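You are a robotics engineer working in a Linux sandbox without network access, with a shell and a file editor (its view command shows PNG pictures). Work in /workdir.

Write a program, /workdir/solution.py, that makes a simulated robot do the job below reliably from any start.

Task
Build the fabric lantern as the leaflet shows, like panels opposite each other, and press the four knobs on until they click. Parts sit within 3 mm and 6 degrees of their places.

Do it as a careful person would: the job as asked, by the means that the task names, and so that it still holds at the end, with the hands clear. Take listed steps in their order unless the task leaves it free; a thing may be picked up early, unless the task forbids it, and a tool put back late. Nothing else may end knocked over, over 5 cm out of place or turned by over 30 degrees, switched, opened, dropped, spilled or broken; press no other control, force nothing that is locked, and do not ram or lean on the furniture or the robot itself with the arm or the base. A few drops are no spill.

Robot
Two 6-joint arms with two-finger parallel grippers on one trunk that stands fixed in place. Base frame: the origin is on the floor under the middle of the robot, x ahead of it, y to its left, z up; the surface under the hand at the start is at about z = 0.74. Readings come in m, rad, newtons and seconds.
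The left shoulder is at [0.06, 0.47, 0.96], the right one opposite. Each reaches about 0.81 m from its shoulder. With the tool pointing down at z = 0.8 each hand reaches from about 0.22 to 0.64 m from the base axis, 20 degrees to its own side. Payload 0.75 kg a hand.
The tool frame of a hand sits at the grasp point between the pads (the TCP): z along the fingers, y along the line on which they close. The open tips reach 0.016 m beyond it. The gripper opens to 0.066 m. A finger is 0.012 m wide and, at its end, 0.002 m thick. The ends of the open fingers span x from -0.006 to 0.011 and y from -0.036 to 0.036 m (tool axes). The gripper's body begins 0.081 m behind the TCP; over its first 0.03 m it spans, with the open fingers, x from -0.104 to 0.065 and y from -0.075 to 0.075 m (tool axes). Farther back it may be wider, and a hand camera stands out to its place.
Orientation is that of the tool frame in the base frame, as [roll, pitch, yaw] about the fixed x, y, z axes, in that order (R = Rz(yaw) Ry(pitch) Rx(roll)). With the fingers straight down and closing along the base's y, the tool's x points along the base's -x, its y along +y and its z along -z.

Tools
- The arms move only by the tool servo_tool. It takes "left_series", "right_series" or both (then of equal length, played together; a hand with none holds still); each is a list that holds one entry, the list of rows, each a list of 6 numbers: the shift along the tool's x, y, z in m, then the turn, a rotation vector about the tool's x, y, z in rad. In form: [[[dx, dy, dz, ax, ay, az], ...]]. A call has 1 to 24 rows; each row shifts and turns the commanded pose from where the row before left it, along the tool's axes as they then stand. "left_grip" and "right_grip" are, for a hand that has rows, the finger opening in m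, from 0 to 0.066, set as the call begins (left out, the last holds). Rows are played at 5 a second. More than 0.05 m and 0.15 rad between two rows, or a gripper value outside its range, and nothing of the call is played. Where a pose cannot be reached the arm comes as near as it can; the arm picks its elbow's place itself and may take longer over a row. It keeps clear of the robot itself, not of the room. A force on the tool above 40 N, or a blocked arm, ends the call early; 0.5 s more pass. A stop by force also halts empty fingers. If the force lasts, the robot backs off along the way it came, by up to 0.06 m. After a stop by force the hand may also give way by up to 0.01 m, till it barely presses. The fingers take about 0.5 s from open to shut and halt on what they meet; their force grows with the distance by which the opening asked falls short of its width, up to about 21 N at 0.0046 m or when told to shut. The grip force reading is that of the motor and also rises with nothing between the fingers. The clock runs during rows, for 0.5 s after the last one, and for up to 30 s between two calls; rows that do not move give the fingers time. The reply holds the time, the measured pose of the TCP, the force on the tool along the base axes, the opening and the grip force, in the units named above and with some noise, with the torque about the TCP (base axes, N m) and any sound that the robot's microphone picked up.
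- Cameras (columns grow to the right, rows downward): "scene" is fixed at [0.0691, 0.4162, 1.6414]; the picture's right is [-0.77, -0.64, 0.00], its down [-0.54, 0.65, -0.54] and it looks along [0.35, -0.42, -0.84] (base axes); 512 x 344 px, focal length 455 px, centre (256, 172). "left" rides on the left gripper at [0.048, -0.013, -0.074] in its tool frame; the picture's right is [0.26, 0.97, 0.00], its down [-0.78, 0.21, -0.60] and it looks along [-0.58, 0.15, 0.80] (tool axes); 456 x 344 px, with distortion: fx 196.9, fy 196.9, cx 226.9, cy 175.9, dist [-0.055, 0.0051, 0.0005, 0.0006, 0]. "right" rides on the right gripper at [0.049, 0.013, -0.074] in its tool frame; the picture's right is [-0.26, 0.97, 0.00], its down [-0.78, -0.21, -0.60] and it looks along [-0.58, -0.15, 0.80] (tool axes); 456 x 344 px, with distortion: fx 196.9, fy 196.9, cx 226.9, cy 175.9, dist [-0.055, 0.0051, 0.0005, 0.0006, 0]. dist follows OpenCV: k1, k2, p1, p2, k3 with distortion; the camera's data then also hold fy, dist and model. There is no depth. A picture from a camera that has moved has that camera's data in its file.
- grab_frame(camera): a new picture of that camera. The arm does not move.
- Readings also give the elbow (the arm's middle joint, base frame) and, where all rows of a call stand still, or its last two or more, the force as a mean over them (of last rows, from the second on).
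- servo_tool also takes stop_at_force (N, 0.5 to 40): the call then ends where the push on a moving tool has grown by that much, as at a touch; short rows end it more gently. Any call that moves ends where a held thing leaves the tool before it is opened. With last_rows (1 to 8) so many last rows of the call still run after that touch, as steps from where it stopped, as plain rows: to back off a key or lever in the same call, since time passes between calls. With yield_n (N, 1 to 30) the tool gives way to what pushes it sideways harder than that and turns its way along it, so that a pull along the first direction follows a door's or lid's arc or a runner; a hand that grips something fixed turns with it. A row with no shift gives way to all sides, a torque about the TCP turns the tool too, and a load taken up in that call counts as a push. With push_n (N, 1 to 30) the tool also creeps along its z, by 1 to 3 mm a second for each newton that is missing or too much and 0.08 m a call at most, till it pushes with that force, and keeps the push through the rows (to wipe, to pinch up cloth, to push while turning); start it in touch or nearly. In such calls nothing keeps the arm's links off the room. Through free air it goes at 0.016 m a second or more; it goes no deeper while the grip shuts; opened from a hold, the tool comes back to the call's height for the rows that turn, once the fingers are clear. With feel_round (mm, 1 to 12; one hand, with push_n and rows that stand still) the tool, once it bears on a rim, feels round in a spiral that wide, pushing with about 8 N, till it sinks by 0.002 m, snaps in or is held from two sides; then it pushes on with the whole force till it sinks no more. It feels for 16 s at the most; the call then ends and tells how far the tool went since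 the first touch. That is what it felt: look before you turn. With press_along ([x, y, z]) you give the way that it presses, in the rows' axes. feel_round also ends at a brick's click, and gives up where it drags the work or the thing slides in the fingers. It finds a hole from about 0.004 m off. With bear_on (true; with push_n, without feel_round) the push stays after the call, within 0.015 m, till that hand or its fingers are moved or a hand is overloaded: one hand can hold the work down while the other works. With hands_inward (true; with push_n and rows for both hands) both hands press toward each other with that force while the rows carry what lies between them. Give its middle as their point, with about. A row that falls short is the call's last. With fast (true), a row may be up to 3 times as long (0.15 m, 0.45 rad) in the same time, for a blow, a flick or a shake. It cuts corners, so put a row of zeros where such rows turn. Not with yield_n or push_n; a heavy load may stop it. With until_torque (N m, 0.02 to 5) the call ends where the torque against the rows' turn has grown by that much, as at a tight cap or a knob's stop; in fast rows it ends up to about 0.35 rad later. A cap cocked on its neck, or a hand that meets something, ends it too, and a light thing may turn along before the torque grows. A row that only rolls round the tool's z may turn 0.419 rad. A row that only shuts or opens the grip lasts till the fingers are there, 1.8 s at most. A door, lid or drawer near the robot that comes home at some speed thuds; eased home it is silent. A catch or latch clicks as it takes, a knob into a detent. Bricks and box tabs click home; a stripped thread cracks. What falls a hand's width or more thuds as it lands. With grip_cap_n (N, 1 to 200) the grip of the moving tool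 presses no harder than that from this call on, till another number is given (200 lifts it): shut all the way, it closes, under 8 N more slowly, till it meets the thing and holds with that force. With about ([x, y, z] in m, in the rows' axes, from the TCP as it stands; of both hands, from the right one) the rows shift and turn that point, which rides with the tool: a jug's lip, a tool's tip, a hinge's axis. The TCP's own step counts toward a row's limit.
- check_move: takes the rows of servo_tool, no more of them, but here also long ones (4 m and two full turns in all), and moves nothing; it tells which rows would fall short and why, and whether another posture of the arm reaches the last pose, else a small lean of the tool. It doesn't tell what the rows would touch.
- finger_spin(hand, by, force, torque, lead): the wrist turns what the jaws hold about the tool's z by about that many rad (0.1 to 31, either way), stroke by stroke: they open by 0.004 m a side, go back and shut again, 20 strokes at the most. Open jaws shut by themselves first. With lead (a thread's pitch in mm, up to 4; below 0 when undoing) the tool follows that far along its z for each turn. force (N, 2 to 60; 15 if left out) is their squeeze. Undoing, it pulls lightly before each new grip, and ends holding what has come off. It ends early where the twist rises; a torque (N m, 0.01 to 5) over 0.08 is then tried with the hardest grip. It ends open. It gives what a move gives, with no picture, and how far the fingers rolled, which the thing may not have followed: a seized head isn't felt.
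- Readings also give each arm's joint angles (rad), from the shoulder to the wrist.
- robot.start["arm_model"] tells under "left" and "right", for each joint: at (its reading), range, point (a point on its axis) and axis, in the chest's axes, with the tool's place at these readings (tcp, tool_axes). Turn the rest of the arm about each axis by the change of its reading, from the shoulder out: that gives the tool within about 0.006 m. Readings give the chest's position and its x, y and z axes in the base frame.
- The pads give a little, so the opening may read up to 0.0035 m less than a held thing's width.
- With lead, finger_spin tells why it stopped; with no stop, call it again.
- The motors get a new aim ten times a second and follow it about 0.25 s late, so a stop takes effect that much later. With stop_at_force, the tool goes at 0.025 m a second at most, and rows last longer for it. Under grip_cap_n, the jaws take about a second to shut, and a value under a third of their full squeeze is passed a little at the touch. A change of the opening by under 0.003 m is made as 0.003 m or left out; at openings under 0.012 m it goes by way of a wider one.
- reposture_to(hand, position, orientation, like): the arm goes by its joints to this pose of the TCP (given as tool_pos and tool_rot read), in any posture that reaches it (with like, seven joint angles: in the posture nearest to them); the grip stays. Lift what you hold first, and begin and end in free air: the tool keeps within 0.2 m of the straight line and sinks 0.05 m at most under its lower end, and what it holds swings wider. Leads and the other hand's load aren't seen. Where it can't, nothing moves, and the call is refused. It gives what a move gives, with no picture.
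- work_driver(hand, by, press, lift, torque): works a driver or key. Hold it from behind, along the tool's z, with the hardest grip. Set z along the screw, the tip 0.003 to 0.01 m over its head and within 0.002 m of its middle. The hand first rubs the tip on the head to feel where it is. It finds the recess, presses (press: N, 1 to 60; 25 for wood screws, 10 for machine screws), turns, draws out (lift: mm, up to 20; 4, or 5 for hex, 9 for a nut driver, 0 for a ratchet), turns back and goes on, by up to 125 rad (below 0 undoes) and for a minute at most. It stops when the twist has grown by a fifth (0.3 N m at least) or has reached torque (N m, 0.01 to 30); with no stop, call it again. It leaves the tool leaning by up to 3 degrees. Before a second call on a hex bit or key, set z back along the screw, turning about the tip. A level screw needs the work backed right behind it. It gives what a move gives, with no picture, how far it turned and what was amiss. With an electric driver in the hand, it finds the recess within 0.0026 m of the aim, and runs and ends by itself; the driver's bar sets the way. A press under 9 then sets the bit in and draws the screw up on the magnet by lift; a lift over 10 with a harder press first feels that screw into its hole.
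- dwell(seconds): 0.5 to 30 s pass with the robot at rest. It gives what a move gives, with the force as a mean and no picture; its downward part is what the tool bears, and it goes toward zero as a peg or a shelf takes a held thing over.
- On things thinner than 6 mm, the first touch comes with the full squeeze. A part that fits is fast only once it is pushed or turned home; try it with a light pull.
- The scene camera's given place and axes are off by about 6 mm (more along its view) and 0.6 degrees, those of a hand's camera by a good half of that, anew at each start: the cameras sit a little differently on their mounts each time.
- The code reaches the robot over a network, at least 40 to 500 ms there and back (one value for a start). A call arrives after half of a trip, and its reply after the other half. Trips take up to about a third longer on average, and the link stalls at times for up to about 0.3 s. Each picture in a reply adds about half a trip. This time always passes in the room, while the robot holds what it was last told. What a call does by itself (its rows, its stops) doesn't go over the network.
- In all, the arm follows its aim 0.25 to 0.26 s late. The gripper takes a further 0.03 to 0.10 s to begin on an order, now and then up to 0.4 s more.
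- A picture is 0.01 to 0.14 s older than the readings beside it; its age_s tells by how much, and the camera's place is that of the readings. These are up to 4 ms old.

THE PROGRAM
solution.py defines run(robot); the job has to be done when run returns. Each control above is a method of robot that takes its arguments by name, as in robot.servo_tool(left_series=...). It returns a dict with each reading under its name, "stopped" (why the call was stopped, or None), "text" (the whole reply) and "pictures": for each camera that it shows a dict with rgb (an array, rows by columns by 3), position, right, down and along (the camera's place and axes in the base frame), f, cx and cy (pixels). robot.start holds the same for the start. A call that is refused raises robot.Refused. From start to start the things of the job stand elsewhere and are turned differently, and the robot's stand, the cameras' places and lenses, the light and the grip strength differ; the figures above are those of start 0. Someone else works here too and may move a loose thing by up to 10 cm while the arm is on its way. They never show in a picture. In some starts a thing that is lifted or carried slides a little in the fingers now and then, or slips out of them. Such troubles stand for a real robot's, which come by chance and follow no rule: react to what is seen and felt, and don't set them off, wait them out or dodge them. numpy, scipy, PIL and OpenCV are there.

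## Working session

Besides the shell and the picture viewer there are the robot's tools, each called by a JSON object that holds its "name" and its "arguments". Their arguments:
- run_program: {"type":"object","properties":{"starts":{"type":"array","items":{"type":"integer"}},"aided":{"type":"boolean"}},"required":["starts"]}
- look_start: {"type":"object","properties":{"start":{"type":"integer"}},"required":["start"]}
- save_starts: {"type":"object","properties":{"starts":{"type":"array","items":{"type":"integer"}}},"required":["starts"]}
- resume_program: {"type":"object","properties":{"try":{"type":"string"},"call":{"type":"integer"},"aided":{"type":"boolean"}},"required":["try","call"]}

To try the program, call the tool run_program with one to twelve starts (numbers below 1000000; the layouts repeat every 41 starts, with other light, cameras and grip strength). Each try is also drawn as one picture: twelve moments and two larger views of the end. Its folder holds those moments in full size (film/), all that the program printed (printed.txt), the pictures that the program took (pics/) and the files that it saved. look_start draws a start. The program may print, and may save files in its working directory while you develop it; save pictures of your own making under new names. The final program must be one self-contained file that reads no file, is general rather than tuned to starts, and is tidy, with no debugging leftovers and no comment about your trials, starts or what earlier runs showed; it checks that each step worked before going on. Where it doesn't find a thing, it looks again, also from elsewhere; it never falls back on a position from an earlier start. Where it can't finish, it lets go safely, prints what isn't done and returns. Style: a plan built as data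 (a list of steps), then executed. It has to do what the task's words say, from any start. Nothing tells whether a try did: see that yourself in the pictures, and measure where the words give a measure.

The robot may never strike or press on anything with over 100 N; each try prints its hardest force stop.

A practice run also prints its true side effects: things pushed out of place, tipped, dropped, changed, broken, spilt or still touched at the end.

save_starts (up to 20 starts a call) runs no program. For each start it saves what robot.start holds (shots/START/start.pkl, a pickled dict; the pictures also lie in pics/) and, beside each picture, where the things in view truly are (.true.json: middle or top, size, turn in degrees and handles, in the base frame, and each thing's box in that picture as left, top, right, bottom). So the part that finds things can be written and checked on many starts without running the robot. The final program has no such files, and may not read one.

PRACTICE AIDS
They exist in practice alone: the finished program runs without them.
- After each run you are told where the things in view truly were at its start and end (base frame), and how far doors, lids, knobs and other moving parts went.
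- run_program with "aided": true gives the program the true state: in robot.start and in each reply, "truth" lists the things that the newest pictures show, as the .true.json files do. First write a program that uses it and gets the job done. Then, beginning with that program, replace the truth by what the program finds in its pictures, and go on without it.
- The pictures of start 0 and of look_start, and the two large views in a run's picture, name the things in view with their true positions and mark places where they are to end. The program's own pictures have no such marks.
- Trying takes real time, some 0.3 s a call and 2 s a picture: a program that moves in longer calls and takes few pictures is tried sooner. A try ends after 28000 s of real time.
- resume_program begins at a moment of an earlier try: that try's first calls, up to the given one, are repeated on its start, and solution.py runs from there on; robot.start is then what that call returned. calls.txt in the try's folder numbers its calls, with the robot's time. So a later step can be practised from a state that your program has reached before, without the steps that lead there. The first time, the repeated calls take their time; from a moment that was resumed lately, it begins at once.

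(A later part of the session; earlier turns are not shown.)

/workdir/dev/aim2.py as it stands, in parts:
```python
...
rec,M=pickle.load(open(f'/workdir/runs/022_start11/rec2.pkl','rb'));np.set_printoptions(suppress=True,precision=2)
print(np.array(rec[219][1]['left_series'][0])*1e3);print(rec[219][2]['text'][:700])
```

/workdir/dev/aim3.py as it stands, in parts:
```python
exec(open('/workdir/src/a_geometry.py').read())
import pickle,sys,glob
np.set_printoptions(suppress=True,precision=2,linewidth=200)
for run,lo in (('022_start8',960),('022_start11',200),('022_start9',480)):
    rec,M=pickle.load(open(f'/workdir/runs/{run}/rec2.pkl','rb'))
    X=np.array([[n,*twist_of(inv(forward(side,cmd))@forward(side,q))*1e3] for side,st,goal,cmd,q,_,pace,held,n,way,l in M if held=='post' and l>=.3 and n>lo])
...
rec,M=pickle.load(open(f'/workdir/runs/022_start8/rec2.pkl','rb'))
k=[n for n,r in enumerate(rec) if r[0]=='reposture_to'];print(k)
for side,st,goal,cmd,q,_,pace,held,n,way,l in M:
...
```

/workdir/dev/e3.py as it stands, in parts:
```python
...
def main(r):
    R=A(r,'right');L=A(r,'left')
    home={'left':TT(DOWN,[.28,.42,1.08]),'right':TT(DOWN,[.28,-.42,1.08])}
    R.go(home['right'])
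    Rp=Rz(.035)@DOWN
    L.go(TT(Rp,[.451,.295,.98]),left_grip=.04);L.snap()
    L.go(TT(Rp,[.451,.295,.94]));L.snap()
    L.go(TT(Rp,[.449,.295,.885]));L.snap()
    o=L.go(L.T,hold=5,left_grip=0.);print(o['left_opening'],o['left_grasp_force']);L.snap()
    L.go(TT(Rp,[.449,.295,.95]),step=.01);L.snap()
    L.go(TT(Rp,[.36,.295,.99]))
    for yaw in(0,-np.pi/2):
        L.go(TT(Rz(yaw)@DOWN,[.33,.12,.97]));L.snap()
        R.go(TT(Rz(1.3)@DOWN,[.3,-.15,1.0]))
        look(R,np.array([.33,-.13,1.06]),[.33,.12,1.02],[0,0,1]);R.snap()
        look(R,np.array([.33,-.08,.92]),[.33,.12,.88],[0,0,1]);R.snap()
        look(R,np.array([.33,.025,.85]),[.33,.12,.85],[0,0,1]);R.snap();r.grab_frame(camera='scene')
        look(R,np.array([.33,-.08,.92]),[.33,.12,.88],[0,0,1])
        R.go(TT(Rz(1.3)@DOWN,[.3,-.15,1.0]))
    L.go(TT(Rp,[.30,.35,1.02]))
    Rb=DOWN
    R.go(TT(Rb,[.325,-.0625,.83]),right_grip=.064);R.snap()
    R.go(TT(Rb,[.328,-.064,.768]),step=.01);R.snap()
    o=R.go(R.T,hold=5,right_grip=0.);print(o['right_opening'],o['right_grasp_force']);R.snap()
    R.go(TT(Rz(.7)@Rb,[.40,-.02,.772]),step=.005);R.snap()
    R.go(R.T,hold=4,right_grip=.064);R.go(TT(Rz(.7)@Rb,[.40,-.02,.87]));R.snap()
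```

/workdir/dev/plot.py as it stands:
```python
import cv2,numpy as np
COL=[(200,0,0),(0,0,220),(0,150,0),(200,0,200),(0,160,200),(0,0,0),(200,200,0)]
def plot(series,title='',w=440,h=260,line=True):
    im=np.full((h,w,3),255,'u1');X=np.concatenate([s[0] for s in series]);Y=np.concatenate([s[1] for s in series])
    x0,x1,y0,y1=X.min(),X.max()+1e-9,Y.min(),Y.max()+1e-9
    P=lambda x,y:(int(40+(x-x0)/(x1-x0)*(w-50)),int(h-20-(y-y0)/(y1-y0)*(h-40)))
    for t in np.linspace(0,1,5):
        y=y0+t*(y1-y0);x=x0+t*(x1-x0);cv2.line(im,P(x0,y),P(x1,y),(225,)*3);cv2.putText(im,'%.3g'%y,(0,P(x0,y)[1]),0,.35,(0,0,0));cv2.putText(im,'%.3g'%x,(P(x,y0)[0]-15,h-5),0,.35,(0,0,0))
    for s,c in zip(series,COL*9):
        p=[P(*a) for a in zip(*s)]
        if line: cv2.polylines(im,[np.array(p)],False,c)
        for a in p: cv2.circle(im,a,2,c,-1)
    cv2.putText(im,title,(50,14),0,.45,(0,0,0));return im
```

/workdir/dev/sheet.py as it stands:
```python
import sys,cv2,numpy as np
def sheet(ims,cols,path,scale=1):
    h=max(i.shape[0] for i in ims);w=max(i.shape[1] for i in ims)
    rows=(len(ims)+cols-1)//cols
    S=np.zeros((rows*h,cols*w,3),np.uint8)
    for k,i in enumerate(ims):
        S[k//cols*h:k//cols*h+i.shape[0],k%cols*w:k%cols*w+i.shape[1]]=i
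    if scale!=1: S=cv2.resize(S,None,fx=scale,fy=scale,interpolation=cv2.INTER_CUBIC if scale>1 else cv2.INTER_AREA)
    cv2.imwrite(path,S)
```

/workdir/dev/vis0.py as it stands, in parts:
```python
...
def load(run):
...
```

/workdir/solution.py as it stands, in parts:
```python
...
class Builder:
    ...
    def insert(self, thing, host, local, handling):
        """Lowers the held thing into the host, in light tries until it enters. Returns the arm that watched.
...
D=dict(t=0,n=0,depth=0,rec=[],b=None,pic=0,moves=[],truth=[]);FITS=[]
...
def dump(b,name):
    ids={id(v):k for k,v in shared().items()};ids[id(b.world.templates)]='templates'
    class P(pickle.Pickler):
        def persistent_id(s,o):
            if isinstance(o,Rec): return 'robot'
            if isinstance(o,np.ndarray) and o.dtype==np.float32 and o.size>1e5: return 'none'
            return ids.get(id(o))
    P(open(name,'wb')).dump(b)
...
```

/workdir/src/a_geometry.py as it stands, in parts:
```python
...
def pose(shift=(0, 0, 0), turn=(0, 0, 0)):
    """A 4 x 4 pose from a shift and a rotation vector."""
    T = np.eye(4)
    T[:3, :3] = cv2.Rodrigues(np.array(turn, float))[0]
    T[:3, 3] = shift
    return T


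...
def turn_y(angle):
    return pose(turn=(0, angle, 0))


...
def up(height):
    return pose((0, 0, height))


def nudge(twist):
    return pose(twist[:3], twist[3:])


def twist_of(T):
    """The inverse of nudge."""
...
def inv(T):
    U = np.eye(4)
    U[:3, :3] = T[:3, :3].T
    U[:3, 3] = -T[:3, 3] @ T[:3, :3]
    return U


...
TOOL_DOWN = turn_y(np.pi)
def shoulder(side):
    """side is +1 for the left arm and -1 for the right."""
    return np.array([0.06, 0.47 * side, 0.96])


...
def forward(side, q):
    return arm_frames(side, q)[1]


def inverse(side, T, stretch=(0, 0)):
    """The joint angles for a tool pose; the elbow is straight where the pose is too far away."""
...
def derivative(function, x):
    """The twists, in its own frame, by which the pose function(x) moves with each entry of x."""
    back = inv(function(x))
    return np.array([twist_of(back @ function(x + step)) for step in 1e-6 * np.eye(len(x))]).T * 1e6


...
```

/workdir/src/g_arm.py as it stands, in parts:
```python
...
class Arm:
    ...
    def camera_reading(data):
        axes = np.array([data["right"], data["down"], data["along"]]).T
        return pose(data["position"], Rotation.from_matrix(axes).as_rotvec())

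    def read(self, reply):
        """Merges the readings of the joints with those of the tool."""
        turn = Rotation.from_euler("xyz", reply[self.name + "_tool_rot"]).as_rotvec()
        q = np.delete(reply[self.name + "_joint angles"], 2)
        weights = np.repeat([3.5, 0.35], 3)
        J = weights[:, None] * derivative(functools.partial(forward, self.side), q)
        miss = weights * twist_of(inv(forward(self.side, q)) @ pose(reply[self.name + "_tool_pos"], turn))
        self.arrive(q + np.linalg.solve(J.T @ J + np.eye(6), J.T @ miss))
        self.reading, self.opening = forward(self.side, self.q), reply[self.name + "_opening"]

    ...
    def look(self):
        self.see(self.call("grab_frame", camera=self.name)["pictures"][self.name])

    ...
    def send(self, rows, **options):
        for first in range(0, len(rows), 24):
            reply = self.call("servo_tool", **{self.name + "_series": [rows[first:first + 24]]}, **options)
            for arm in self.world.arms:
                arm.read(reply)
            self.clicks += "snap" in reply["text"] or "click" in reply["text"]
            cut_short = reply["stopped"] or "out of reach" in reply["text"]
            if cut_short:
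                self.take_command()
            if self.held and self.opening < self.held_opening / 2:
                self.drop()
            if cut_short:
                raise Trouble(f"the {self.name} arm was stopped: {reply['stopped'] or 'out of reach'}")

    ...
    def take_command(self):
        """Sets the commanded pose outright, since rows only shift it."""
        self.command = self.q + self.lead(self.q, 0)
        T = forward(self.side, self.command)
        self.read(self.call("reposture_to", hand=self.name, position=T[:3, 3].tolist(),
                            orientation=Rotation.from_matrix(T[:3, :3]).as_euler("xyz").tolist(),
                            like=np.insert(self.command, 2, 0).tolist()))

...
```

```bash
cd /workdir; export OMP_NUM_THREADS=1; cat > dev/aim4.py <<'E'
exec(open('/workdir/src/a_geometry.py').read())
import pickle,sys,glob
np.set_printoptions(suppress=True,precision=2,linewidth=200)
P=lambda o,h:pose(o[h+'_tool_pos'],Rotation.from_euler('xyz',o[h+'_tool_rot']).as_rotvec())
S=[];O=[]
for d in glob.glob('runs/022_*'):
    rec,M=pickle.load(open(d+'/rec2.pkl','rb'));last=rec[0][2]
    for n,k,o in rec[1:]:
        if n=='grab_frame':continue
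        for h in('left','right'):
            t=twist_of(inv(P(last,h))@P(o,h))*1e3;dq=np.delete(np.subtract(o[h+'_joint angles'],last[h+'_joint angles']),2)*1e3
            if k.get(h+'_grip',0)>.01 and last[h+'_grasp_force']<2: S.append([*t,*dq])
            elif n=='servo_tool' and h+'_series' not in k: O.append([*t,*dq])
        last=o
print('still',len(S),np.std(S,0));print('idle',np.std(O,0))
for run,lo in (('022_start8',960),('022_start11',200),('022_start9',480)):
    rec,M=pickle.load(open(f'runs/{run}/rec2.pkl','rb'));print([(n,r[1]['hand']) for n,r in enumerate(rec) if r[0]=='reposture_to'])
    Q={m[8]:m for m in M if m[7]=='post' and m[-1]>=.3 and m[8]>lo and m[0]==1}
    def tiny(r,a,b): return r*(norm(r[:3])>a or norm(r[3:])>b)
    for name,f in dict(none=lambda r:r,r44=lambda r:r.round(4),r43=lambda r:np.r_[r[:3].round(4),r[3:].round(3)],r33=lambda r:r.round(3),r55=lambda r:r.round(5),t=lambda r:tiny(r,5e-4,5e-3),tr=lambda r:np.r_[r[:3],r[3:]*(norm(r[3:])>1e-3)]).items():
        X=[]
        for n,(c,k,o) in enumerate(rec):
            if c=='reposture_to' and k['hand']=='left': T=pose(k['position'],Rotation.from_euler('xyz',k['orientation']).as_rotvec())
            for r in k.get('left_series',[[]])[0]: T=T@nudge(f(np.array(r)))
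            if n in Q: X.append(twist_of(inv(T)@forward(1,Q[n][4]))*1e3)
        print(run,name,np.std(X,0),np.diff(X,axis=0).std(0))
E
python dev/aim4.py
```

```text
still 102 [0.75 0.56 0.82 2.85 3.47 2.25 0.8  1.46 1.74 4.94 2.87 4.35]
idle [0.3  0.26 0.34 0.96 1.02 0.84 0.68 0.98 1.33 0.7  0.78 0.77]
[(1, 'left'), (2, 'right'), (915, 'right')]
022_start8 none [2.67 1.93 2.76 2.46 8.1  3.24] [1.44 0.86 1.04 2.32 4.63 2.89]
022_start8 r44 [1.6  0.68 1.52 4.17 9.68 3.61] [1.45 0.85 1.05 2.33 4.63 2.88]
022_start8 r43 [ 1.57  0.8   1.54 11.36 17.48 37.04] [1.37 0.89 1.17 2.5  4.72 3.33]
022_start8 r33 [34.63 37.97 51.14 11.36 17.48 37.04] [2.64 1.28 1.54 2.5  4.72 3.33]
022_start8 r55 [2.63 1.93 2.75 2.45 8.15 3.23] [1.44 0.86 1.04 2.32 4.63 2.89]
022_start8 t [2.67 1.93 2.76 2.46 8.1  3.24] [1.44 0.86 1.04 2.32 4.63 2.89]
022_start8 tr [ 2.51  1.62  2.81 26.13 15.21 69.74] [1.37 1.11 1.02 3.1  4.62 3.14]
[(1, 'left'), (2, 'right')]
022_start11 none [ 3.87  8.15  7.34  4.66 23.69  5.27] [1.56 3.32 1.85 4.1  4.44 4.31]
022_start11 r44 [ 2.48  2.93  4.12  5.35 10.14  8.39] [1.5  3.33 1.9  4.06 4.43 4.38]
022_start11 r43 [ 2.96  3.25  3.73 88.59 25.78 66.75] [1.81 3.04 2.04 4.25 4.62 4.44]
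022_start11 r33 [ 45.59 207.99 161.21  88.59  25.78  66.75] [2.32 3.53 2.3  4.25 4.62 4.44]
022_start11 r55 [ 3.89  8.13  7.35  4.65 23.8   5.23] [1.56 3.31 1.85 4.1  4.44 4.31]
022_start11 t [ 3.86  8.15  7.33  4.64 23.69  5.28] [1.56 3.31 1.85 4.1  4.44 4.3 ]
022_start11 tr [  9.42   5.73   6.2  110.99  34.21 278.31] [2.3  2.66 2.32 4.68 4.79 4.37]
[(1, 'left'), (2, 'right'), (937, 'right'), (1170, 'left'), (1172, 'left')]
022_start9 none [ 4.04  2.97  6.83 16.4  18.36  8.35] [1.18 1.04 2.58 3.53 5.45 3.71]
022_start9 r44 [ 2.25  1.3   3.53 13.2  13.39  6.92] [0.93 0.96 2.53 3.31 5.11 3.67]
022_start9 r43 [  4.02   6.53   3.72 124.21  52.08  48.15] [ 1.06  1.28  2.43 18.08  7.64  7.46]
022_start9 r33 [ 49.4   59.18  31.49 124.21  52.08  48.15] [ 7.94 14.43  5.56 18.08  7.64  7.46]
022_start9 r55 [ 4.08  3.08  6.76 16.5  18.34  8.38] [1.2  1.05 2.58 3.54 5.45 3.71]
022_start9 t [ 4.84  3.61  6.65 25.26 17.52 22.29] [1.32 1.08 2.59 4.35 5.42 3.96]
022_start9 tr [ 2.8   2.27  6.79 34.11 27.67 20.11] [1.07 0.9  2.56 5.6  6.51 4.03]
```

```bash
cd /workdir; sed -n '6,60p' dev/e7.py | cut -c1-260; echo; cat dev/e8.py | cut -c1-220| head -40; ls runs/013_start3 runs/014_start3 | head -30
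```

```text
def run(r):
    sys.stdout=open('log.txt','w');np.set_printoptions(suppress=True,linewidth=200,precision=1)
    rng=np.random.default_rng(1);D=[];S={'left':1,'right':-1};cmd={};q={}
    def lag(side,q):
        g=gravity_load(side,q)
        return np.array([5.5,-3,-2,3-20*g[3],2.5,6])*1e-3,np.array([-5.5,-4*g[1],-18,-3-20*g[3],-2.5,-6])*1e-3
    def play(W):
        k={}
        for h in W:
            rows=[]
            for qq in W[h]:
                T=forward(S[h],qq);rows.append([float(x) for x in twist_of(inv(cmd[h])@T)]);cmd[h]=T
            k[h+'_series']=[rows]
        return r.servo_tool(**k)
    h='right';sd=-1
    def rep(qq):
        T=forward(sd,qq);cmd[h]=T
        return r.reposture_to(hand=h,position=T[:3,3].tolist(),orientation=Rotation.from_matrix(T[:3,:3]).as_euler('xyz').tolist())
    T=pose(shoulder(sd)*[1,1,0],(0,0,-.25))@pose((.47,0,1.04))@TOOL_DOWN@turn_z(.3)
    q0=read(rep(inverse(sd,T)),h,sd);mid=np.array([0,-19,-10.5,0,-1,1])*1e-3
    play({h:[q0+mid]})
    for i in range(6): o=r.dwell(seconds=.5);print('dwell',(read(o,h,sd)-q0)*1e3,o['t'])
    e=np.eye(6)
    for mode in 'BCDEFG':
        X=[]
        for i in range(14):
            c=q0+mid+e[4]*rng.normal()*.004
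            if mode=='B': o=play({h:[c,c,c]})
            if mode=='C': o=play({h:[c+.007*e[1],c-.007*e[1],c+.007*e[1],c-.007*e[1],c,c,c]})
            if mode=='D': o=rep(c)
            if mode=='E': o=play({h:[c+.024*e[5]*(-1)**i,c,c,c]})
            if mode=='F': c=q0+mid+.007*e[1]*(-1)**i;o=play({h:[c,c,c]})
            if mode=='G': c=q0+mid+.03*e[4]*(-1)**i+e[4]*rng.normal()*.004;o=play({h:[c,c,c]})
            qn=read(o,h,sd);X.append((qn-c+mid)*1e3);print(mode,'%.1f'%((c-mid-q0)[4]*1e3),(qn-q0)*1e3,o['t'],o[h+'_torque'],o[h+'_wrist_force'])
        print('==',mode,np.mean(X,0),np.std(X,0))
    sys.stdout.flush()

import pickle,sys
def read(o,h,side):
    q=np.delete(o[h+'_joint angles'],2);T=pose(o[h+'_tool_pos'],Rotation.from_euler('xyz',o[h+'_tool_rot']).as_rotvec())
    J=derivative(lambda x:forward(side,x),q);w=1/np.repeat([.0002,.002],3)
    return q+np.linalg.lstsq(np.vstack([J*w[:,None],np.eye(6)/.0007]),np.r_[twist_of(inv(forward(side,q))@T)*w,np.zeros(6)],rcond=None)[0]
def run(r):
    sys.stdout=open('log.txt','w');np.set_printoptions(suppress=True,linewidth=200,precision=1)
    rng=np.random.default_rng(1);D=[];S={'left':1,'right':-1};cmd={};q={}
    def lag(side,q):
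        g=gravity_load(side,q)
        return np.array([5.5,-3,-2,3-20*g[3],2.5,6])*1e-3,np.array([-5.5,-4*g[1],-18,-3-20*g[3],-2.5,-6])*1e-3
    def play(W,**k):
        for h in W:
            rows=[]
            for qq in W[h]:
                T=forward(S[h],qq);rows.append([float(x) for x in twist_of(inv(cmd[h])@T)]);cmd[h]=T
            k[h+'_series']=[rows]
        return r.servo_tool(**k)
    h='right';sd=-1
    def rep(qq):
        T=forward(sd,qq);cmd[h]=T
        return r.reposture_to(hand=h,position=T[:3,3].tolist(),orientation=Rotation.from_matrix(T[:3,:3]).as_euler('xyz').tolist())
    T=pose(shoulder(sd)*[1,1,0],(0,0,-.25))@pose((.47,0,1.04))@TOOL_DOWN@turn_z(.3)
    q0=read(rep(inverse(sd,T)),h,sd);mid=np.array([0,-19,-10.5,0,-1,1])*1e-3
    play({h:[q0+mid]})
    e=np.eye(6)
    for mode,k in[('stop',dict(stop_at_force=30.)),('yield',dict(yield_n=30.)),('fast',dict(fast=True)),('torque',dict(until_torque=4.)),('still',{}),('slow',{}),('nohold',{})]:
        X=[];c=q0+mid
        for i in range(10):
            c0=c;c=q0+mid+.015*e[4]*(-1)**i+e[4]*rng.normal()*.003
            W=[c,c,c] if k else [c]*12 if mode=='still' else [c] if mode=='nohold' else list(np.linspace(c0,c,16)[1:])
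            try: o=play({h:W},**k)
            except r.Refused as x: print(x);break
            qn=read(o,h,sd);X.append((qn-c+mid)*1e3);q2=read(r.dwell(seconds=.5),h,sd)
            print(mode,(qn-c+mid)*1e3,((q2-qn)*1e3)[3:5],o['t'],o['stopped'])
        print('==',mode,np.mean(X,0),np.std(X,0));rep(q0+mid)
    print(r.check_move(right_series=[[[0,0,.01,0,0,0]]])['text'])
    sys.stdout.flush()
runs/013_start3:
calls.txt
film
film.png
log.txt
pics
printed.txt
solution.py

runs/014_start3:
calls.txt
film
film.png
log.txt
pics
printed.txt
solution.py
```

```bash
cd /workdir; grep -h "==" runs/013_start3/log.txt runs/014_start3/log.txt; grep "^D\|^still" runs/013_start3/log.txt runs/014_start3/log.txt -h | cut -c1-70 | head -24; cat dev/build.sh
cat > dev/e9.py <<'E'
import pickle,sys
def read(o,h,side):
    q=np.delete(o[h+'_joint angles'],2);T=pose(o[h+'_tool_pos'],Rotation.from_euler('xyz',o[h+'_tool_rot']).as_rotvec())
    J=derivative(lambda x:forward(side,x),q);w=1/np.repeat([.0002,.002],3)
    return q+np.linalg.lstsq(np.vstack([J*w[:,None],np.eye(6)/.0007]),np.r_[twist_of(inv(forward(side,q))@T)*w,np.zeros(6)],rcond=None)[0]
def run(r):
    sys.stdout=open('log.txt','w');np.set_printoptions(suppress=True,linewidth=200,precision=1)
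    rng=np.random.default_rng(1);h='right';sd=-1
    def rep(qq,like=True):
        T=forward(sd,qq);k=dict(like=np.insert(qq,2,0).tolist()) if like else {}
        return r.reposture_to(hand=h,position=T[:3,3].tolist(),orientation=Rotation.from_matrix(T[:3,:3]).as_euler('xyz').tolist(),**k)
    T=pose(shoulder(sd)*[1,1,0],(0,0,-.1))@pose((.6,0,.97))@turn_y(-.3)@TOOL_DOWN
    q0=inverse(sd,T);foot=lambda q:(forward(sd,q)@inv(T)@up(-.135)@T)[:3,3]
    rep(q0)
    for mode in('same','j4','down10','down4','nolike'):
        X=[]
        for i in range(10):
            c=q0.copy()
            if mode=='j4': c[4]+=.015*(-1)**i+rng.normal()*.003
            if mode[0] in 'dn':
                c=inverse(sd,pose(rng.normal(0,.001,3))@T);s=np.array([6,6,20,4,-25,8])*1e-3*(1 if mode!='down4' else .4)
                rep(c-s-np.array([10,26,14,5,-4,10])*1e-3,mode!='nolike')
            o=rep(c,mode!='nolike');qn=read(o,h,sd);X.append(np.r_[(qn-c),foot(qn)-foot(c)]*1e3)
            print(mode,X[-1],o['t'],o['stopped'],(read(r.dwell(seconds=1),h,sd)-qn)*1e3)
        print('==',mode,np.mean(X,0),np.std(X,0))
    print(o['text'])
    sys.stdout.flush()
E
cat src/a_geometry.py dev/e9.py > solution.py
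```

```text
== B [ 0.7 -0.1 -1.1 -0.2 -1.5 -0. ] [0.2 0.4 0.8 1.4 3.2 0. ]
== C [ 0.9 -0.7 -2.2 -1.6 -0.4 -0. ] [0.4 0.5 3.  1.4 3.1 0.1]
== D [ 1.3 -1.5 -1.9 -0.6  1.4 -0. ] [0.2 0.1 0.4 1.4 3.5 0.1]
== E [ 0.8 -1.1 -4.  -0.2  1.4 -0. ] [0.1 0.3 1.1 1.5 3.5 7.1]
== F [ 0.4 -1.3 -1.2 -0.2  1.4 -2.1] [0.2 7.  0.7 1.3 2.7 0.1]
== G [ 0.3 -1.6 -1.9 -0.1 -0.8 -2. ] [0.2 0.2 0.2 1.5 5.2 0. ]
== stop [ 0.1  0.4 -0.9 -0.2 -0.7 -0.1] [0.1 0.5 0.5 1.4 3.5 0.1]
== yield [ 0.4 -0.6 -1.9 -0.8  0.6 -0. ] [0.2 0.3 0.7 1.3 3.8 0.1]
== fast [ 0.3 -1.9  1.1 -1.2 -1.8 -0.1] [0.3 0.5 0.9 1.4 2.5 0. ]
== torque [ 0.1 -2.2 -2.3 -0.8 -0.3 -0.1] [0.2 0.1 1.3 2.  4.2 0.1]
== still [-0.1 -1.5 -4.5 -0.1  1.8  0.1] [0.2 0.6 1.7 1.5 3.1 0.4]
== slow [-0.6 -0.8 -2.9  0.2  3.   0.4] [0.6 0.3 2.  1.4 4.5 0.4]
== nohold [-1.  -1.4 -0.3 -0.3 -2.4  0.7] [0.3 0.5 0.9 1.8 4.  0.4]
D 0.9 [ 1.4 -1.4 -1.8  1.6 -0.  -0. ] 57.5 [-0.09, -0.05, -0.02] [-1.2
D 0.9 [ 1.4 -1.3 -2.1  0.5  1.7 -0.1] 58.3 [0.02, -0.08, -0.04] [-3.7,
D 8.5 [ 1.2 -1.4 -1.9  0.2 10.8 -0.2] 59.2 [0.02, -0.1, -0.02] [-3.1, 
D -4.4 [ 1.1 -1.6 -1.7 -1.6 -4.8  0.1] 60.1 [0.08, 0.08, 0.03] [1.5, -
D -1.5 [ 1.1 -1.6 -1.7 -1.6 -6.8  0.1] 60.9 [0.13, 0.11, -0.02] [5.9, 
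D 8.2 [ 0.9 -1.5 -1.8  0.1  4.1 -0.2] 61.8 [-0.09, -0.07, -0.04] [-0.2
D 2.6 [ 1.2 -1.7 -1.7  1.4  9.3 -0.1] 62.6 [0.04, -0.08, -0.04] [-8.7,
D 2.7 [ 1.6 -1.5 -1.8 -1.5  2.1 -0.2] 63.5 [0.07, 0.09, -0.01] [4.1, -
D -2.1 [ 1.6 -1.5 -1.8 -1.5  2.1 -0.2] 64.4 [0.05, -0.01, 0.0] [-1.0, 
D -6.6 [ 1.6 -1.8 -2.  -3.5 -5.   0. ] 65.2 [0.06, 0.07, 0.01] [2.9, -
D 0.7 [ 1.3 -1.5 -1.9  1.5  1.9 -0.1] 66.1 [-0.08, -0.05, -0.07] [-2.4
D 0.4 [ 1.4 -1.6 -1.8 -1.5  2.1  0. ] 67.0 [0.07, 0.03, -0.02] [0.0, -
D -4.9 [ 1.4 -1.8 -1.9 -1.5  2.   0. ] 67.9 [0.04, -0.07, -0.03] [-8.3
D -2.7 [ 1.4 -1.3 -3.3 -1.5  2.3  0. ] 68.7 [0.05, -0.12, 0.02] [-7.5,
still [ 0.3 -1.9 -2.6 -1.9 -0.9  0. ] [-0.   0.1] 106.6 None
still [-0.  -2.  -2.6 -0.1  2.5 -0.1] [0.  0.5] 110.8 None
still [ 0.1 -2.1 -2.5 -0.  -1.1 -0.1] [-0.   0.1] 115.0 None
still [-0.4 -1.5 -4.  -0.2  5.5 -0.2] [0. 0.] 119.2 None
still [-0.  -2.3 -3.6 -0.1 -2.1 -0.1] [0. 0.] 123.4 None
still [-0.2 -1.8 -5.   2.   5.7 -0.1] [-0.  -1.2] 127.6 None
still [-0.2 -1.  -5.5  1.7 -2.9 -0.1] [0. 0.] 131.8 None
still [-0.2 -1.  -5.9 -2.1  4.2 -0.1] [-0.  -0.1] 136.1 None
still [ 0.  -0.7 -7.5 -2.   4.1  0.8] [-0.2  0. ] 140.2 None
still [-0.1 -0.8 -6.2  1.7  2.7  0.8] [-0. -0.] 144.4 None
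#!/bin/sh
# build.sh [final | python snippet to append]
cd /workdir
if [ "$1" = final ]; then cat src/*.py | grep -v 'self.last = ' > solution.py; else { cat src/*.py; } | sed 's/Builder\.\([a-z_]*\)\([,)]\)/(lambda *a: Builder.\1(*a))\2/' > solution.py; cat dev/wrap.py >> solution.py; echo "$1" >> solution.py; fi
python -c "import solution" && wc -l solution.py
```

{"name": "run_program", "arguments": {"starts": [3], "aided": true}}

```text
start 3: the program ran to its end; ended at 156 s after 131 calls; force stops 0; side effects: none; picture: runs/023_start3/film.png
truly, at the start (base frame, m): lantern base middle [0.311, -0.286, 0.752], turned 9.0 degrees; brass candle cup middle [0.522, -0.069, 0.75], turned 32.0 degrees; battery candle middle [0.606, 0.076, 0.769], turned 21.0 degrees; grooved post middle [0.567, 0.379, 0.835], turned -168.0 degrees; red lantern panel middle [0.558, -0.185, 0.815], turned -29.0 degrees; grooved post middle [0.578, 0.328, 0.835], turned 102.0 degrees; cream lantern panel middle [0.538, -0.222, 0.815], turned -29.0 degrees; grooved post middle [0.588, 0.277, 0.835], turned 102.0 degrees; red lantern panel middle [0.515, -0.264, 0.815], turned -29.0 degrees; grooved post middle [0.598, 0.226, 0.835], turned -168.0 degrees; cream lantern panel middle [0.488, -0.311, 0.815], turned -29.0 degrees; lantern top frame middle [0.489, 0.06, 0.768], turned 92.0 degrees; red knob middle [0.469, 0.215, 0.749], turned -141.0 degrees; red knob middle [0.367, 0.046, 0.749], turned -74.0 degrees; red knob middle [0.36, 0.102, 0.749], turned 68.0 degrees; red knob middle [0.432, 0.367, 0.749], turned -69.0 degrees
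truly, at the end (base frame, m): lantern base middle [0.311, -0.286, 0.752], turned 9.0 degrees; brass candle cup middle [0.522, -0.069, 0.75], turned 32.0 degrees; battery candle middle [0.606, 0.076, 0.769], turned 21.0 degrees; grooved post middle [0.567, 0.379, 0.835], turned -168.0 degrees; red lantern panel middle [0.558, -0.185, 0.815], turned -29.0 degrees; grooved post middle [0.578, 0.328, 0.835], turned 102.0 degrees; cream lantern panel middle [0.538, -0.222, 0.815], turned -29.0 degrees; grooved post middle [0.588, 0.277, 0.835], turned 102.0 degrees; red lantern panel middle [0.515, -0.264, 0.815], turned -29.0 degrees; grooved post middle [0.598, 0.226, 0.835], turned -168.0 degrees; lantern top frame middle [0.489, 0.06, 0.768], turned 92.0 degrees; red knob middle [0.469, 0.215, 0.749], turned -141.0 degrees; red knob middle [0.367, 0.046, 0.749], turned -74.0 degrees; red knob middle [0.36, 0.102, 0.749], turned 68.0 degrees; red knob middle [0.432, 0.367, 0.749], turned -69.0 degrees; panel block middle [0.525, -0.245, 0.752], turned -119.0 degrees
```

```bash
cd /workdir; cat runs/023_start3/log.txt | sed 's/  */ /g' | head -56; cat runs/023_start3/printed.txt | tail -3
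```

```text
same [ -3.7 12.8 13.3 1.9 7.2 3.2 -8.4 -0.6 -12.7] 3.0 None [ 0.3 -0.2 0.3 0.1 -1.6 -0.1]
same [ -3.3 13.2 12.2 2. 5.9 3.2 -7.6 -0.4 -12.5] 5.5 None [ 0. 0.1 -0.1 0. -0.1 0. ]
same [ -3.1 13.4 12. 2.1 5.7 3.2 -7.5 -0.3 -12.5] 8.0 None [ 0. 0.3 -0.9 0. 0. 0. ]
same [ -3. 13.6 11.1 2.1 5.6 3.2 -7.2 -0.2 -12.4] 10.5 None [ 0.1 0.6 -0.8 0. -0.1 0. ]
same [ -2.8 14.3 10.2 2.2 5.3 3.2 -6.9 -0.1 -12.5] 13.0 None [ 0.1 0.2 -0. 0. -0.1 0. ]
same [ -2.7 14.5 10.2 2.2 5.2 3.2 -6.9 -0. -12.5] 15.6 None [ 0.1 0.6 -1.4 0. 0.3 0. ]
same [ -2.5 15.2 8.7 2.3 5.4 3.2 -6.6 0. -12.4] 18.1 None [ 0.1 0.1 0. -0. -0. -0.2]
same [ -2.5 15.4 8.7 2.2 5.3 3. -6.5 0.1 -12.5] 20.6 None [-0.1 0.1 0.1 0.9 -0. -0. ]
same [ -2.5 16.1 8.1 3.1 5.4 3. -6.5 0.3 -12.8] 23.1 None [-0.1 0.3 -0. -0. -0.2 -0. ]
same [ -2.7 16.4 8.1 3.1 5.2 2.1 -6.5 0.2 -12.9] 25.6 None [ 0. 0.1 -0.1 0. -0.1 0. ]
== same [ -2.9 14.5 10.3 2.3 5.6 3.1 -7.1 -0.1 -12.6] [0.4 1.2 1.8 0.4 0.6 0.3 0.6 0.2 0.2]
j4 [ -2.8 17.2 11.2 2.1 -5.2 0.1 -4.2 -0.5 -13.9] 28.1 None [ 0.1 -0.4 1.9 0. 0.1 0. ]
j4 [ -2.4 16.9 10.4 -1.7 2.8 0.2 -6.6 -1.4 -14. ] 30.7 None [ 0.6 0.1 0.4 -0.4 -1.6 -0. ]
j4 [ -2.1 17. 10.6 -3.1 2.4 0.1 -6.6 -1.6 -13.9] 33.2 None [ 0.1 -0.1 -0.2 -0.1 0.9 1.8]
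j4 [ -1.5 16.9 10.4 -2.2 5.2 2. -7.3 -0.8 -14.2] 35.8 None [ 0.1 0. -0.1 0. -0.2 0. ]
j4 [ -1.4 17.1 10.6 -3.2 -8.4 2.1 -3. -1.5 -13.4] 38.3 None [-0. 0.2 0.9 1. 6.8 -0.1]
j4 [ -1.3 17.2 10.6 1.8 9. 1.9 -8.5 0.7 -14.6] 40.8 None [ 0.2 0.3 -0.7 0.1 -0.3 0. ]
j4 [ -1.3 17.8 10.1 -0.1 -2.4 1.9 -4.9 -0.3 -14. ] 43.4 None [ 0.5 0.1 -0. -1.6 1. 0.1]
j4 [ -1.3 17.6 10.2 -3.2 5.4 2. -7.5 -1. -14.6] 45.9 None [ 0.5 0.1 -0.2 -1.7 -0.4 -0. ]
j4 [ -1. 17.6 10.2 1.9 3.2 1.9 -6.6 0.8 -14.1] 48.4 None [ 0.1 0.6 -1.8 0. 1.9 0. ]
j4 [ -1.1 18.3 10.5 -2.9 -0.7 2.1 -5.7 -1. -14.8] 50.9 None [ 0. -0. 1.2 -0.2 -1.7 0. ]
== j4 [ -1.6 17.4 10.5 -1.1 1.1 1.4 -6.1 -0.7 -14.1] [0.6 0.4 0.3 2.1 5. 0.8 1.6 0.8 0.4]
down10 [-5.7 10.1 0.5 -1.5 5.1 -8. -3.5 -3.9 -6.5] 54.4 None [ 1.3 0.9 1.6 -0.3 -1.9 1.9]
down10 [-5.6 9.9 2.2 -0.3 5.6 -7.8 -4.2 -3.4 -7. ] 57.8 None [ 0.8 0. 2.2 0.2 -1.8 -0.1]
down10 [-5.9 8.6 11.8 -0.1 -4.1 -8.2 -3.9 -3.5 -9.1] 61.3 None [ 0.8 0.3 2.8 0.2 -1.4 -0.1]
down10 [-6.6 10.1 8.1 1.6 -0.6 -7. -4. -3.3 -8.9] 64.7 None [ 2.4 1.4 -0.4 -1.5 -0.1 4.1]
down10 [-5.8 7.4 8.9 -2.5 -2.3 -5.2 -3.5 -4.2 -7.5] 68.2 None [1. 1.6 1.1 0.3 1.2 0.1]
down10 [-5.8 6.3 7.1 -3.4 -0.1 -4.2 -3.5 -4.4 -6.3] 71.6 None [ 1.5 0.9 2. 0.3 -1.9 -0.1]
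down10 [-6.5 6.3 7.9 -1.9 -0.6 -5.3 -3.5 -4.4 -6.6] 75.1 None [ 1. -0. 1.5 0.2 -0.6 -0.1]
down10 [-5.1 10.3 10.9 -2.3 -7. -3.9 -2.9 -3.7 -9.7] 78.6 None [ 1.4 -0.6 1.3 -0.9 2.6 3.1]
down10 [-3.2 4.7 10.3 -6.8 -2.6 -4.3 -3.4 -4. -6.3] 82.0 None [0.9 5.1 0.3 0.4 0.2 1.2]
down10 [-3.4 7.3 5.1 -5.2 2.7 -5.1 -3.8 -3.6 -6.3] 85.5 None [ 0.7 2.6 2.9 0.2 -2.5 0.1]
== down10 [-5.4 8.1 7.3 -2.2 -0.4 -5.9 -3.6 -3.8 -7.4] [1.1 1.9 3.5 2.3 3.8 1.6 0.4 0.4 1.2]
down4 [-4.8 8.1 3.7 -5.4 3.5 -7.5 -3.9 -4.6 -6.4] 88.9 None [ 0.5 3.1 2.4 0.1 -0.7 0.3]
down4 [-4.6 11.5 -2.6 -5. 5.9 -6.5 -3. -4.3 -6.3] 92.3 None [ 0.9 0.5 7.4 0.2 -4.8 -0.1]
down4 [-5.1 7.3 4.8 -3.5 2. -6.1 -3.5 -4.1 -6.2] 95.8 None [ 1. 0.2 1.6 0. -0.6 0.1]
down4 [-5.4 8.5 3.3 -2.7 4.4 -7.7 -4. -4. -6.5] 99.2 None [0.8 0.4 0.3 0.8 0.1 0.1]
down4 [-4.7 10.3 0.7 -2.5 4.6 -6.2 -3.4 -3.6 -6.7] 102.6 None [ 0.9 0.5 1.2 0.5 -0.1 0.1]
down4 [-5.2 9.9 9.1 -1.8 -2.4 -6.6 -3.8 -3.6 -9. ] 106.1 None [ 0.9 -0.1 1.7 0.3 -2.2 0.1]
down4 [-5.6 10.9 -1.3 -2.2 3.7 -8. -2.6 -4.2 -6.3] 109.5 None [ 1.5 -0. 6.7 0.2 -3.3 0.2]
down4 [-5.7 5.5 9.6 -2.4 -2.6 -8.1 -3.4 -4.2 -6.6] 112.9 None [1. 4. 0.2 1.9 2.7 1.2]
down4 [-7.2 11.5 2.9 1.7 3.4 -8.1 -3.9 -3.7 -8.1] 116.4 None [ 4.6 -0. 4.2 -4.1 -2.8 5.9]
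down4 [-6.3 7.9 4.7 -2.5 -0.1 -6. -3. -4.5 -6.4] 119.8 None [ 1.4 1.1 4.7 -0.1 -2.9 0.2]
== down4 [-5.5 9.1 3.5 -2.6 2.2 -7.1 -3.4 -4.1 -6.8] [0.7 1.9 3.8 1.8 2.8 0.8 0.4 0.3 0.9]
nolike [-6. 8.1 4.2 -2.1 4.5 -6.6 -4.3 -4.2 -6.6] 123.2 None [ 0.4 2.4 0.3 2.1 0. -0. ]
nolike [-7.1 11.4 -2.8 2.2 8.3 -9.4 -3.7 -3.6 -6.3] 126.7 None [ 1.8 0.9 2.7 0.1 -0.9 3.8]
nolike [-6.9 7. 6.4 -0.8 -0. -7.1 -3.4 -4.4 -6.4] 130.1 None [ 1.9 4.6 0.3 -0. -0.1 1.1]
nolike [-6.2 9. 1.9 0.5 5.8 -8.4 -4. -3.5 -6.4] 133.5 None [ 0.7 0.2 2.4 0.2 -1.7 0.1]
nolike [-5.7 6.9 6. -0.7 -0.6 -6.3 -3. -3.6 -6.2] 137.0 None [ 2. 0.8 1. -2.1 -0.4 3.9]
nolike [-6.7 7. 5.3 -2.2 1.1 -5.7 -3.4 -4.6 -6.1] 140.5 None [ 2.4 0.5 2.2 -0.2 -2.1 2. ]
nolike [-5.4 10.8 -0.2 -1.6 6.2 -3.9 -3.7 -3.6 -6.7] 143.9 None [ 1.4 0.3 2.3 0.1 -1.9 0.1]
nolike [-6.1 8.2 5. 0.1 2. -8.6 -3.7 -3.6 -6.8] 147.4 None [ 0.4 0.5 1.3 1.9 -1.9 -0.2]
nolike [-4.3 10.1 2.2 -4.4 3.9 -4.8 -3.7 -3.9 -7. ] 150.9 None [ 1.6 4. -0.3 0. 3.3 2. ]
nolike [-5.9 10.4 -0.6 -2.8 8.8 -6.2 -4.5 -4.2 -6.5] 154.3 None [ 0.6 3.4 1.1 0.2 -1.5 0.1]
== nolike [-6.1 8.9 2.7 -1.2 4. -6.7 -3.7 -3.9 -6.5] [0.8 1.6 3. 1.8 3.2 1.6 0.4 0.4 0.3]
t: 154.3
```

```bash
cd /workdir; sed -n 1,13p dev/e9.py > dev/e10.py; cat >> dev/e10.py <<'E'
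    cmd=[None];D=[]
    def play(qq,n=1):
        row=twist_of(inv(cmd[0])@forward(sd,qq)).round(4);cmd[0]=cmd[0]@nudge(row)
        return r.servo_tool(right_series=[[row.tolist()]+[[0.]*6]*n])
    for how in('servo','rep'):
      for mode in('j4','z','j3','still'):
        if how=='rep' and mode=='still': continue
        if mode!='still': rep(q0-np.array([0,30,30,10,-20 if mode=='z' else 20,0])*1e-3);rep(q0);cmd[0]=T
        for i in range(40 if mode!='still' else 12):
            if mode=='j4': c=q0+np.eye(6)[4]*i*1e-3
            if mode=='j3': c=q0+np.eye(6)[3]*i*1e-3
            if mode=='z': c=inverse(sd,up(-.0004*i)@T)
            o=play(c) if how=='servo' else rep(c)
            D.append((how,mode,(c-q0)*1e3,(read(o,h,sd)-q0)*1e3,o))
    pickle.dump(D,open('d.pkl','wb'))
E
cat src/a_geometry.py dev/e10.py > solution.py
```

```text
(no output)
```

{"name": "run_program", "arguments": {"starts": [3], "aided": true}}

```text
start 3: the program ran to its end; ended at 256 s after 264 calls; force stops 0; side effects: none; picture: runs/024_start3/film.png
truly, at the start (base frame, m): lantern base middle [0.311, -0.286, 0.752], turned 9.0 degrees; brass candle cup middle [0.522, -0.069, 0.75], turned 32.0 degrees; battery candle middle [0.606, 0.076, 0.769], turned 21.0 degrees; grooved post middle [0.567, 0.379, 0.835], turned -168.0 degrees; red lantern panel middle [0.558, -0.185, 0.815], turned -29.0 degrees; grooved post middle [0.578, 0.328, 0.835], turned 102.0 degrees; cream lantern panel middle [0.538, -0.222, 0.815], turned -29.0 degrees; grooved post middle [0.588, 0.277, 0.835], turned 102.0 degrees; red lantern panel middle [0.515, -0.264, 0.815], turned -29.0 degrees; grooved post middle [0.598, 0.226, 0.835], turned -168.0 degrees; cream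 lantern panel middle [0.488, -0.311, 0.815], turned -29.0 degrees; lantern top frame middle [0.489, 0.06, 0.768], turned 92.0 degrees; red knob middle [0.469, 0.215, 0.749], turned -141.0 degrees; red knob middle [0.367, 0.046, 0.749], turned -74.0 degrees; red knob middle [0.36, 0.102, 0.749], turned 68.0 degrees; red knob middle [0.432, 0.367, 0.749], turned -69.0 degrees
truly, at the end (base frame, m): lantern base middle [0.311, -0.286, 0.752], turned 9.0 degrees; brass candle cup middle [0.522, -0.069, 0.75], turned 32.0 degrees; battery candle middle [0.606, 0.076, 0.769], turned 21.0 degrees; grooved post middle [0.567, 0.379, 0.835], turned -168.0 degrees; red lantern panel middle [0.558, -0.185, 0.815], turned -29.0 degrees; grooved post middle [0.578, 0.328, 0.835], turned 102.0 degrees; cream lantern panel middle [0.538, -0.222, 0.815], turned -29.0 degrees; grooved post middle [0.588, 0.277, 0.835], turned 102.0 degrees; red lantern panel middle [0.515, -0.264, 0.815], turned -29.0 degrees; grooved post middle [0.598, 0.226, 0.835], turned -168.0 degrees; lantern top frame middle [0.489, 0.06, 0.768], turned 92.0 degrees; red knob middle [0.469, 0.215, 0.749], turned -141.0 degrees; red knob middle [0.367, 0.046, 0.749], turned -74.0 degrees; red knob middle [0.36, 0.102, 0.749], turned 68.0 degrees; red knob middle [0.432, 0.367, 0.749], turned -69.0 degrees; panel block middle [0.525, -0.245, 0.752], turned -119.0 degrees
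```

```bash
cd /workdir; cat > /tmp/a.py <<'E'
import pickle,sys,numpy as np;sys.path.insert(0,'dev')
from plot import plot
from sheet import sheet
D=pickle.load(open('runs/024_start3/d.pkl','rb'));ims=[]
for k in dict.fromkeys(d[:2] for d in D):
    X=[d for d in D if d[:2]==k];q=np.array([d[3] for d in X]);c=np.array([d[2] for d in X]);n=np.arange(len(X))
    ims.append(plot([(n,q[:,j]-q[0,j]) for j in(1,2,3,4)]+[(n,c[:,j]-c[0,j]) for j in(3 if k[1]=='j3' else 4,)],' '.join(k),500,330))
sheet(ims,3,'v/a.png',1)
E
python /tmp/a.py
```

```text
(no output)
```

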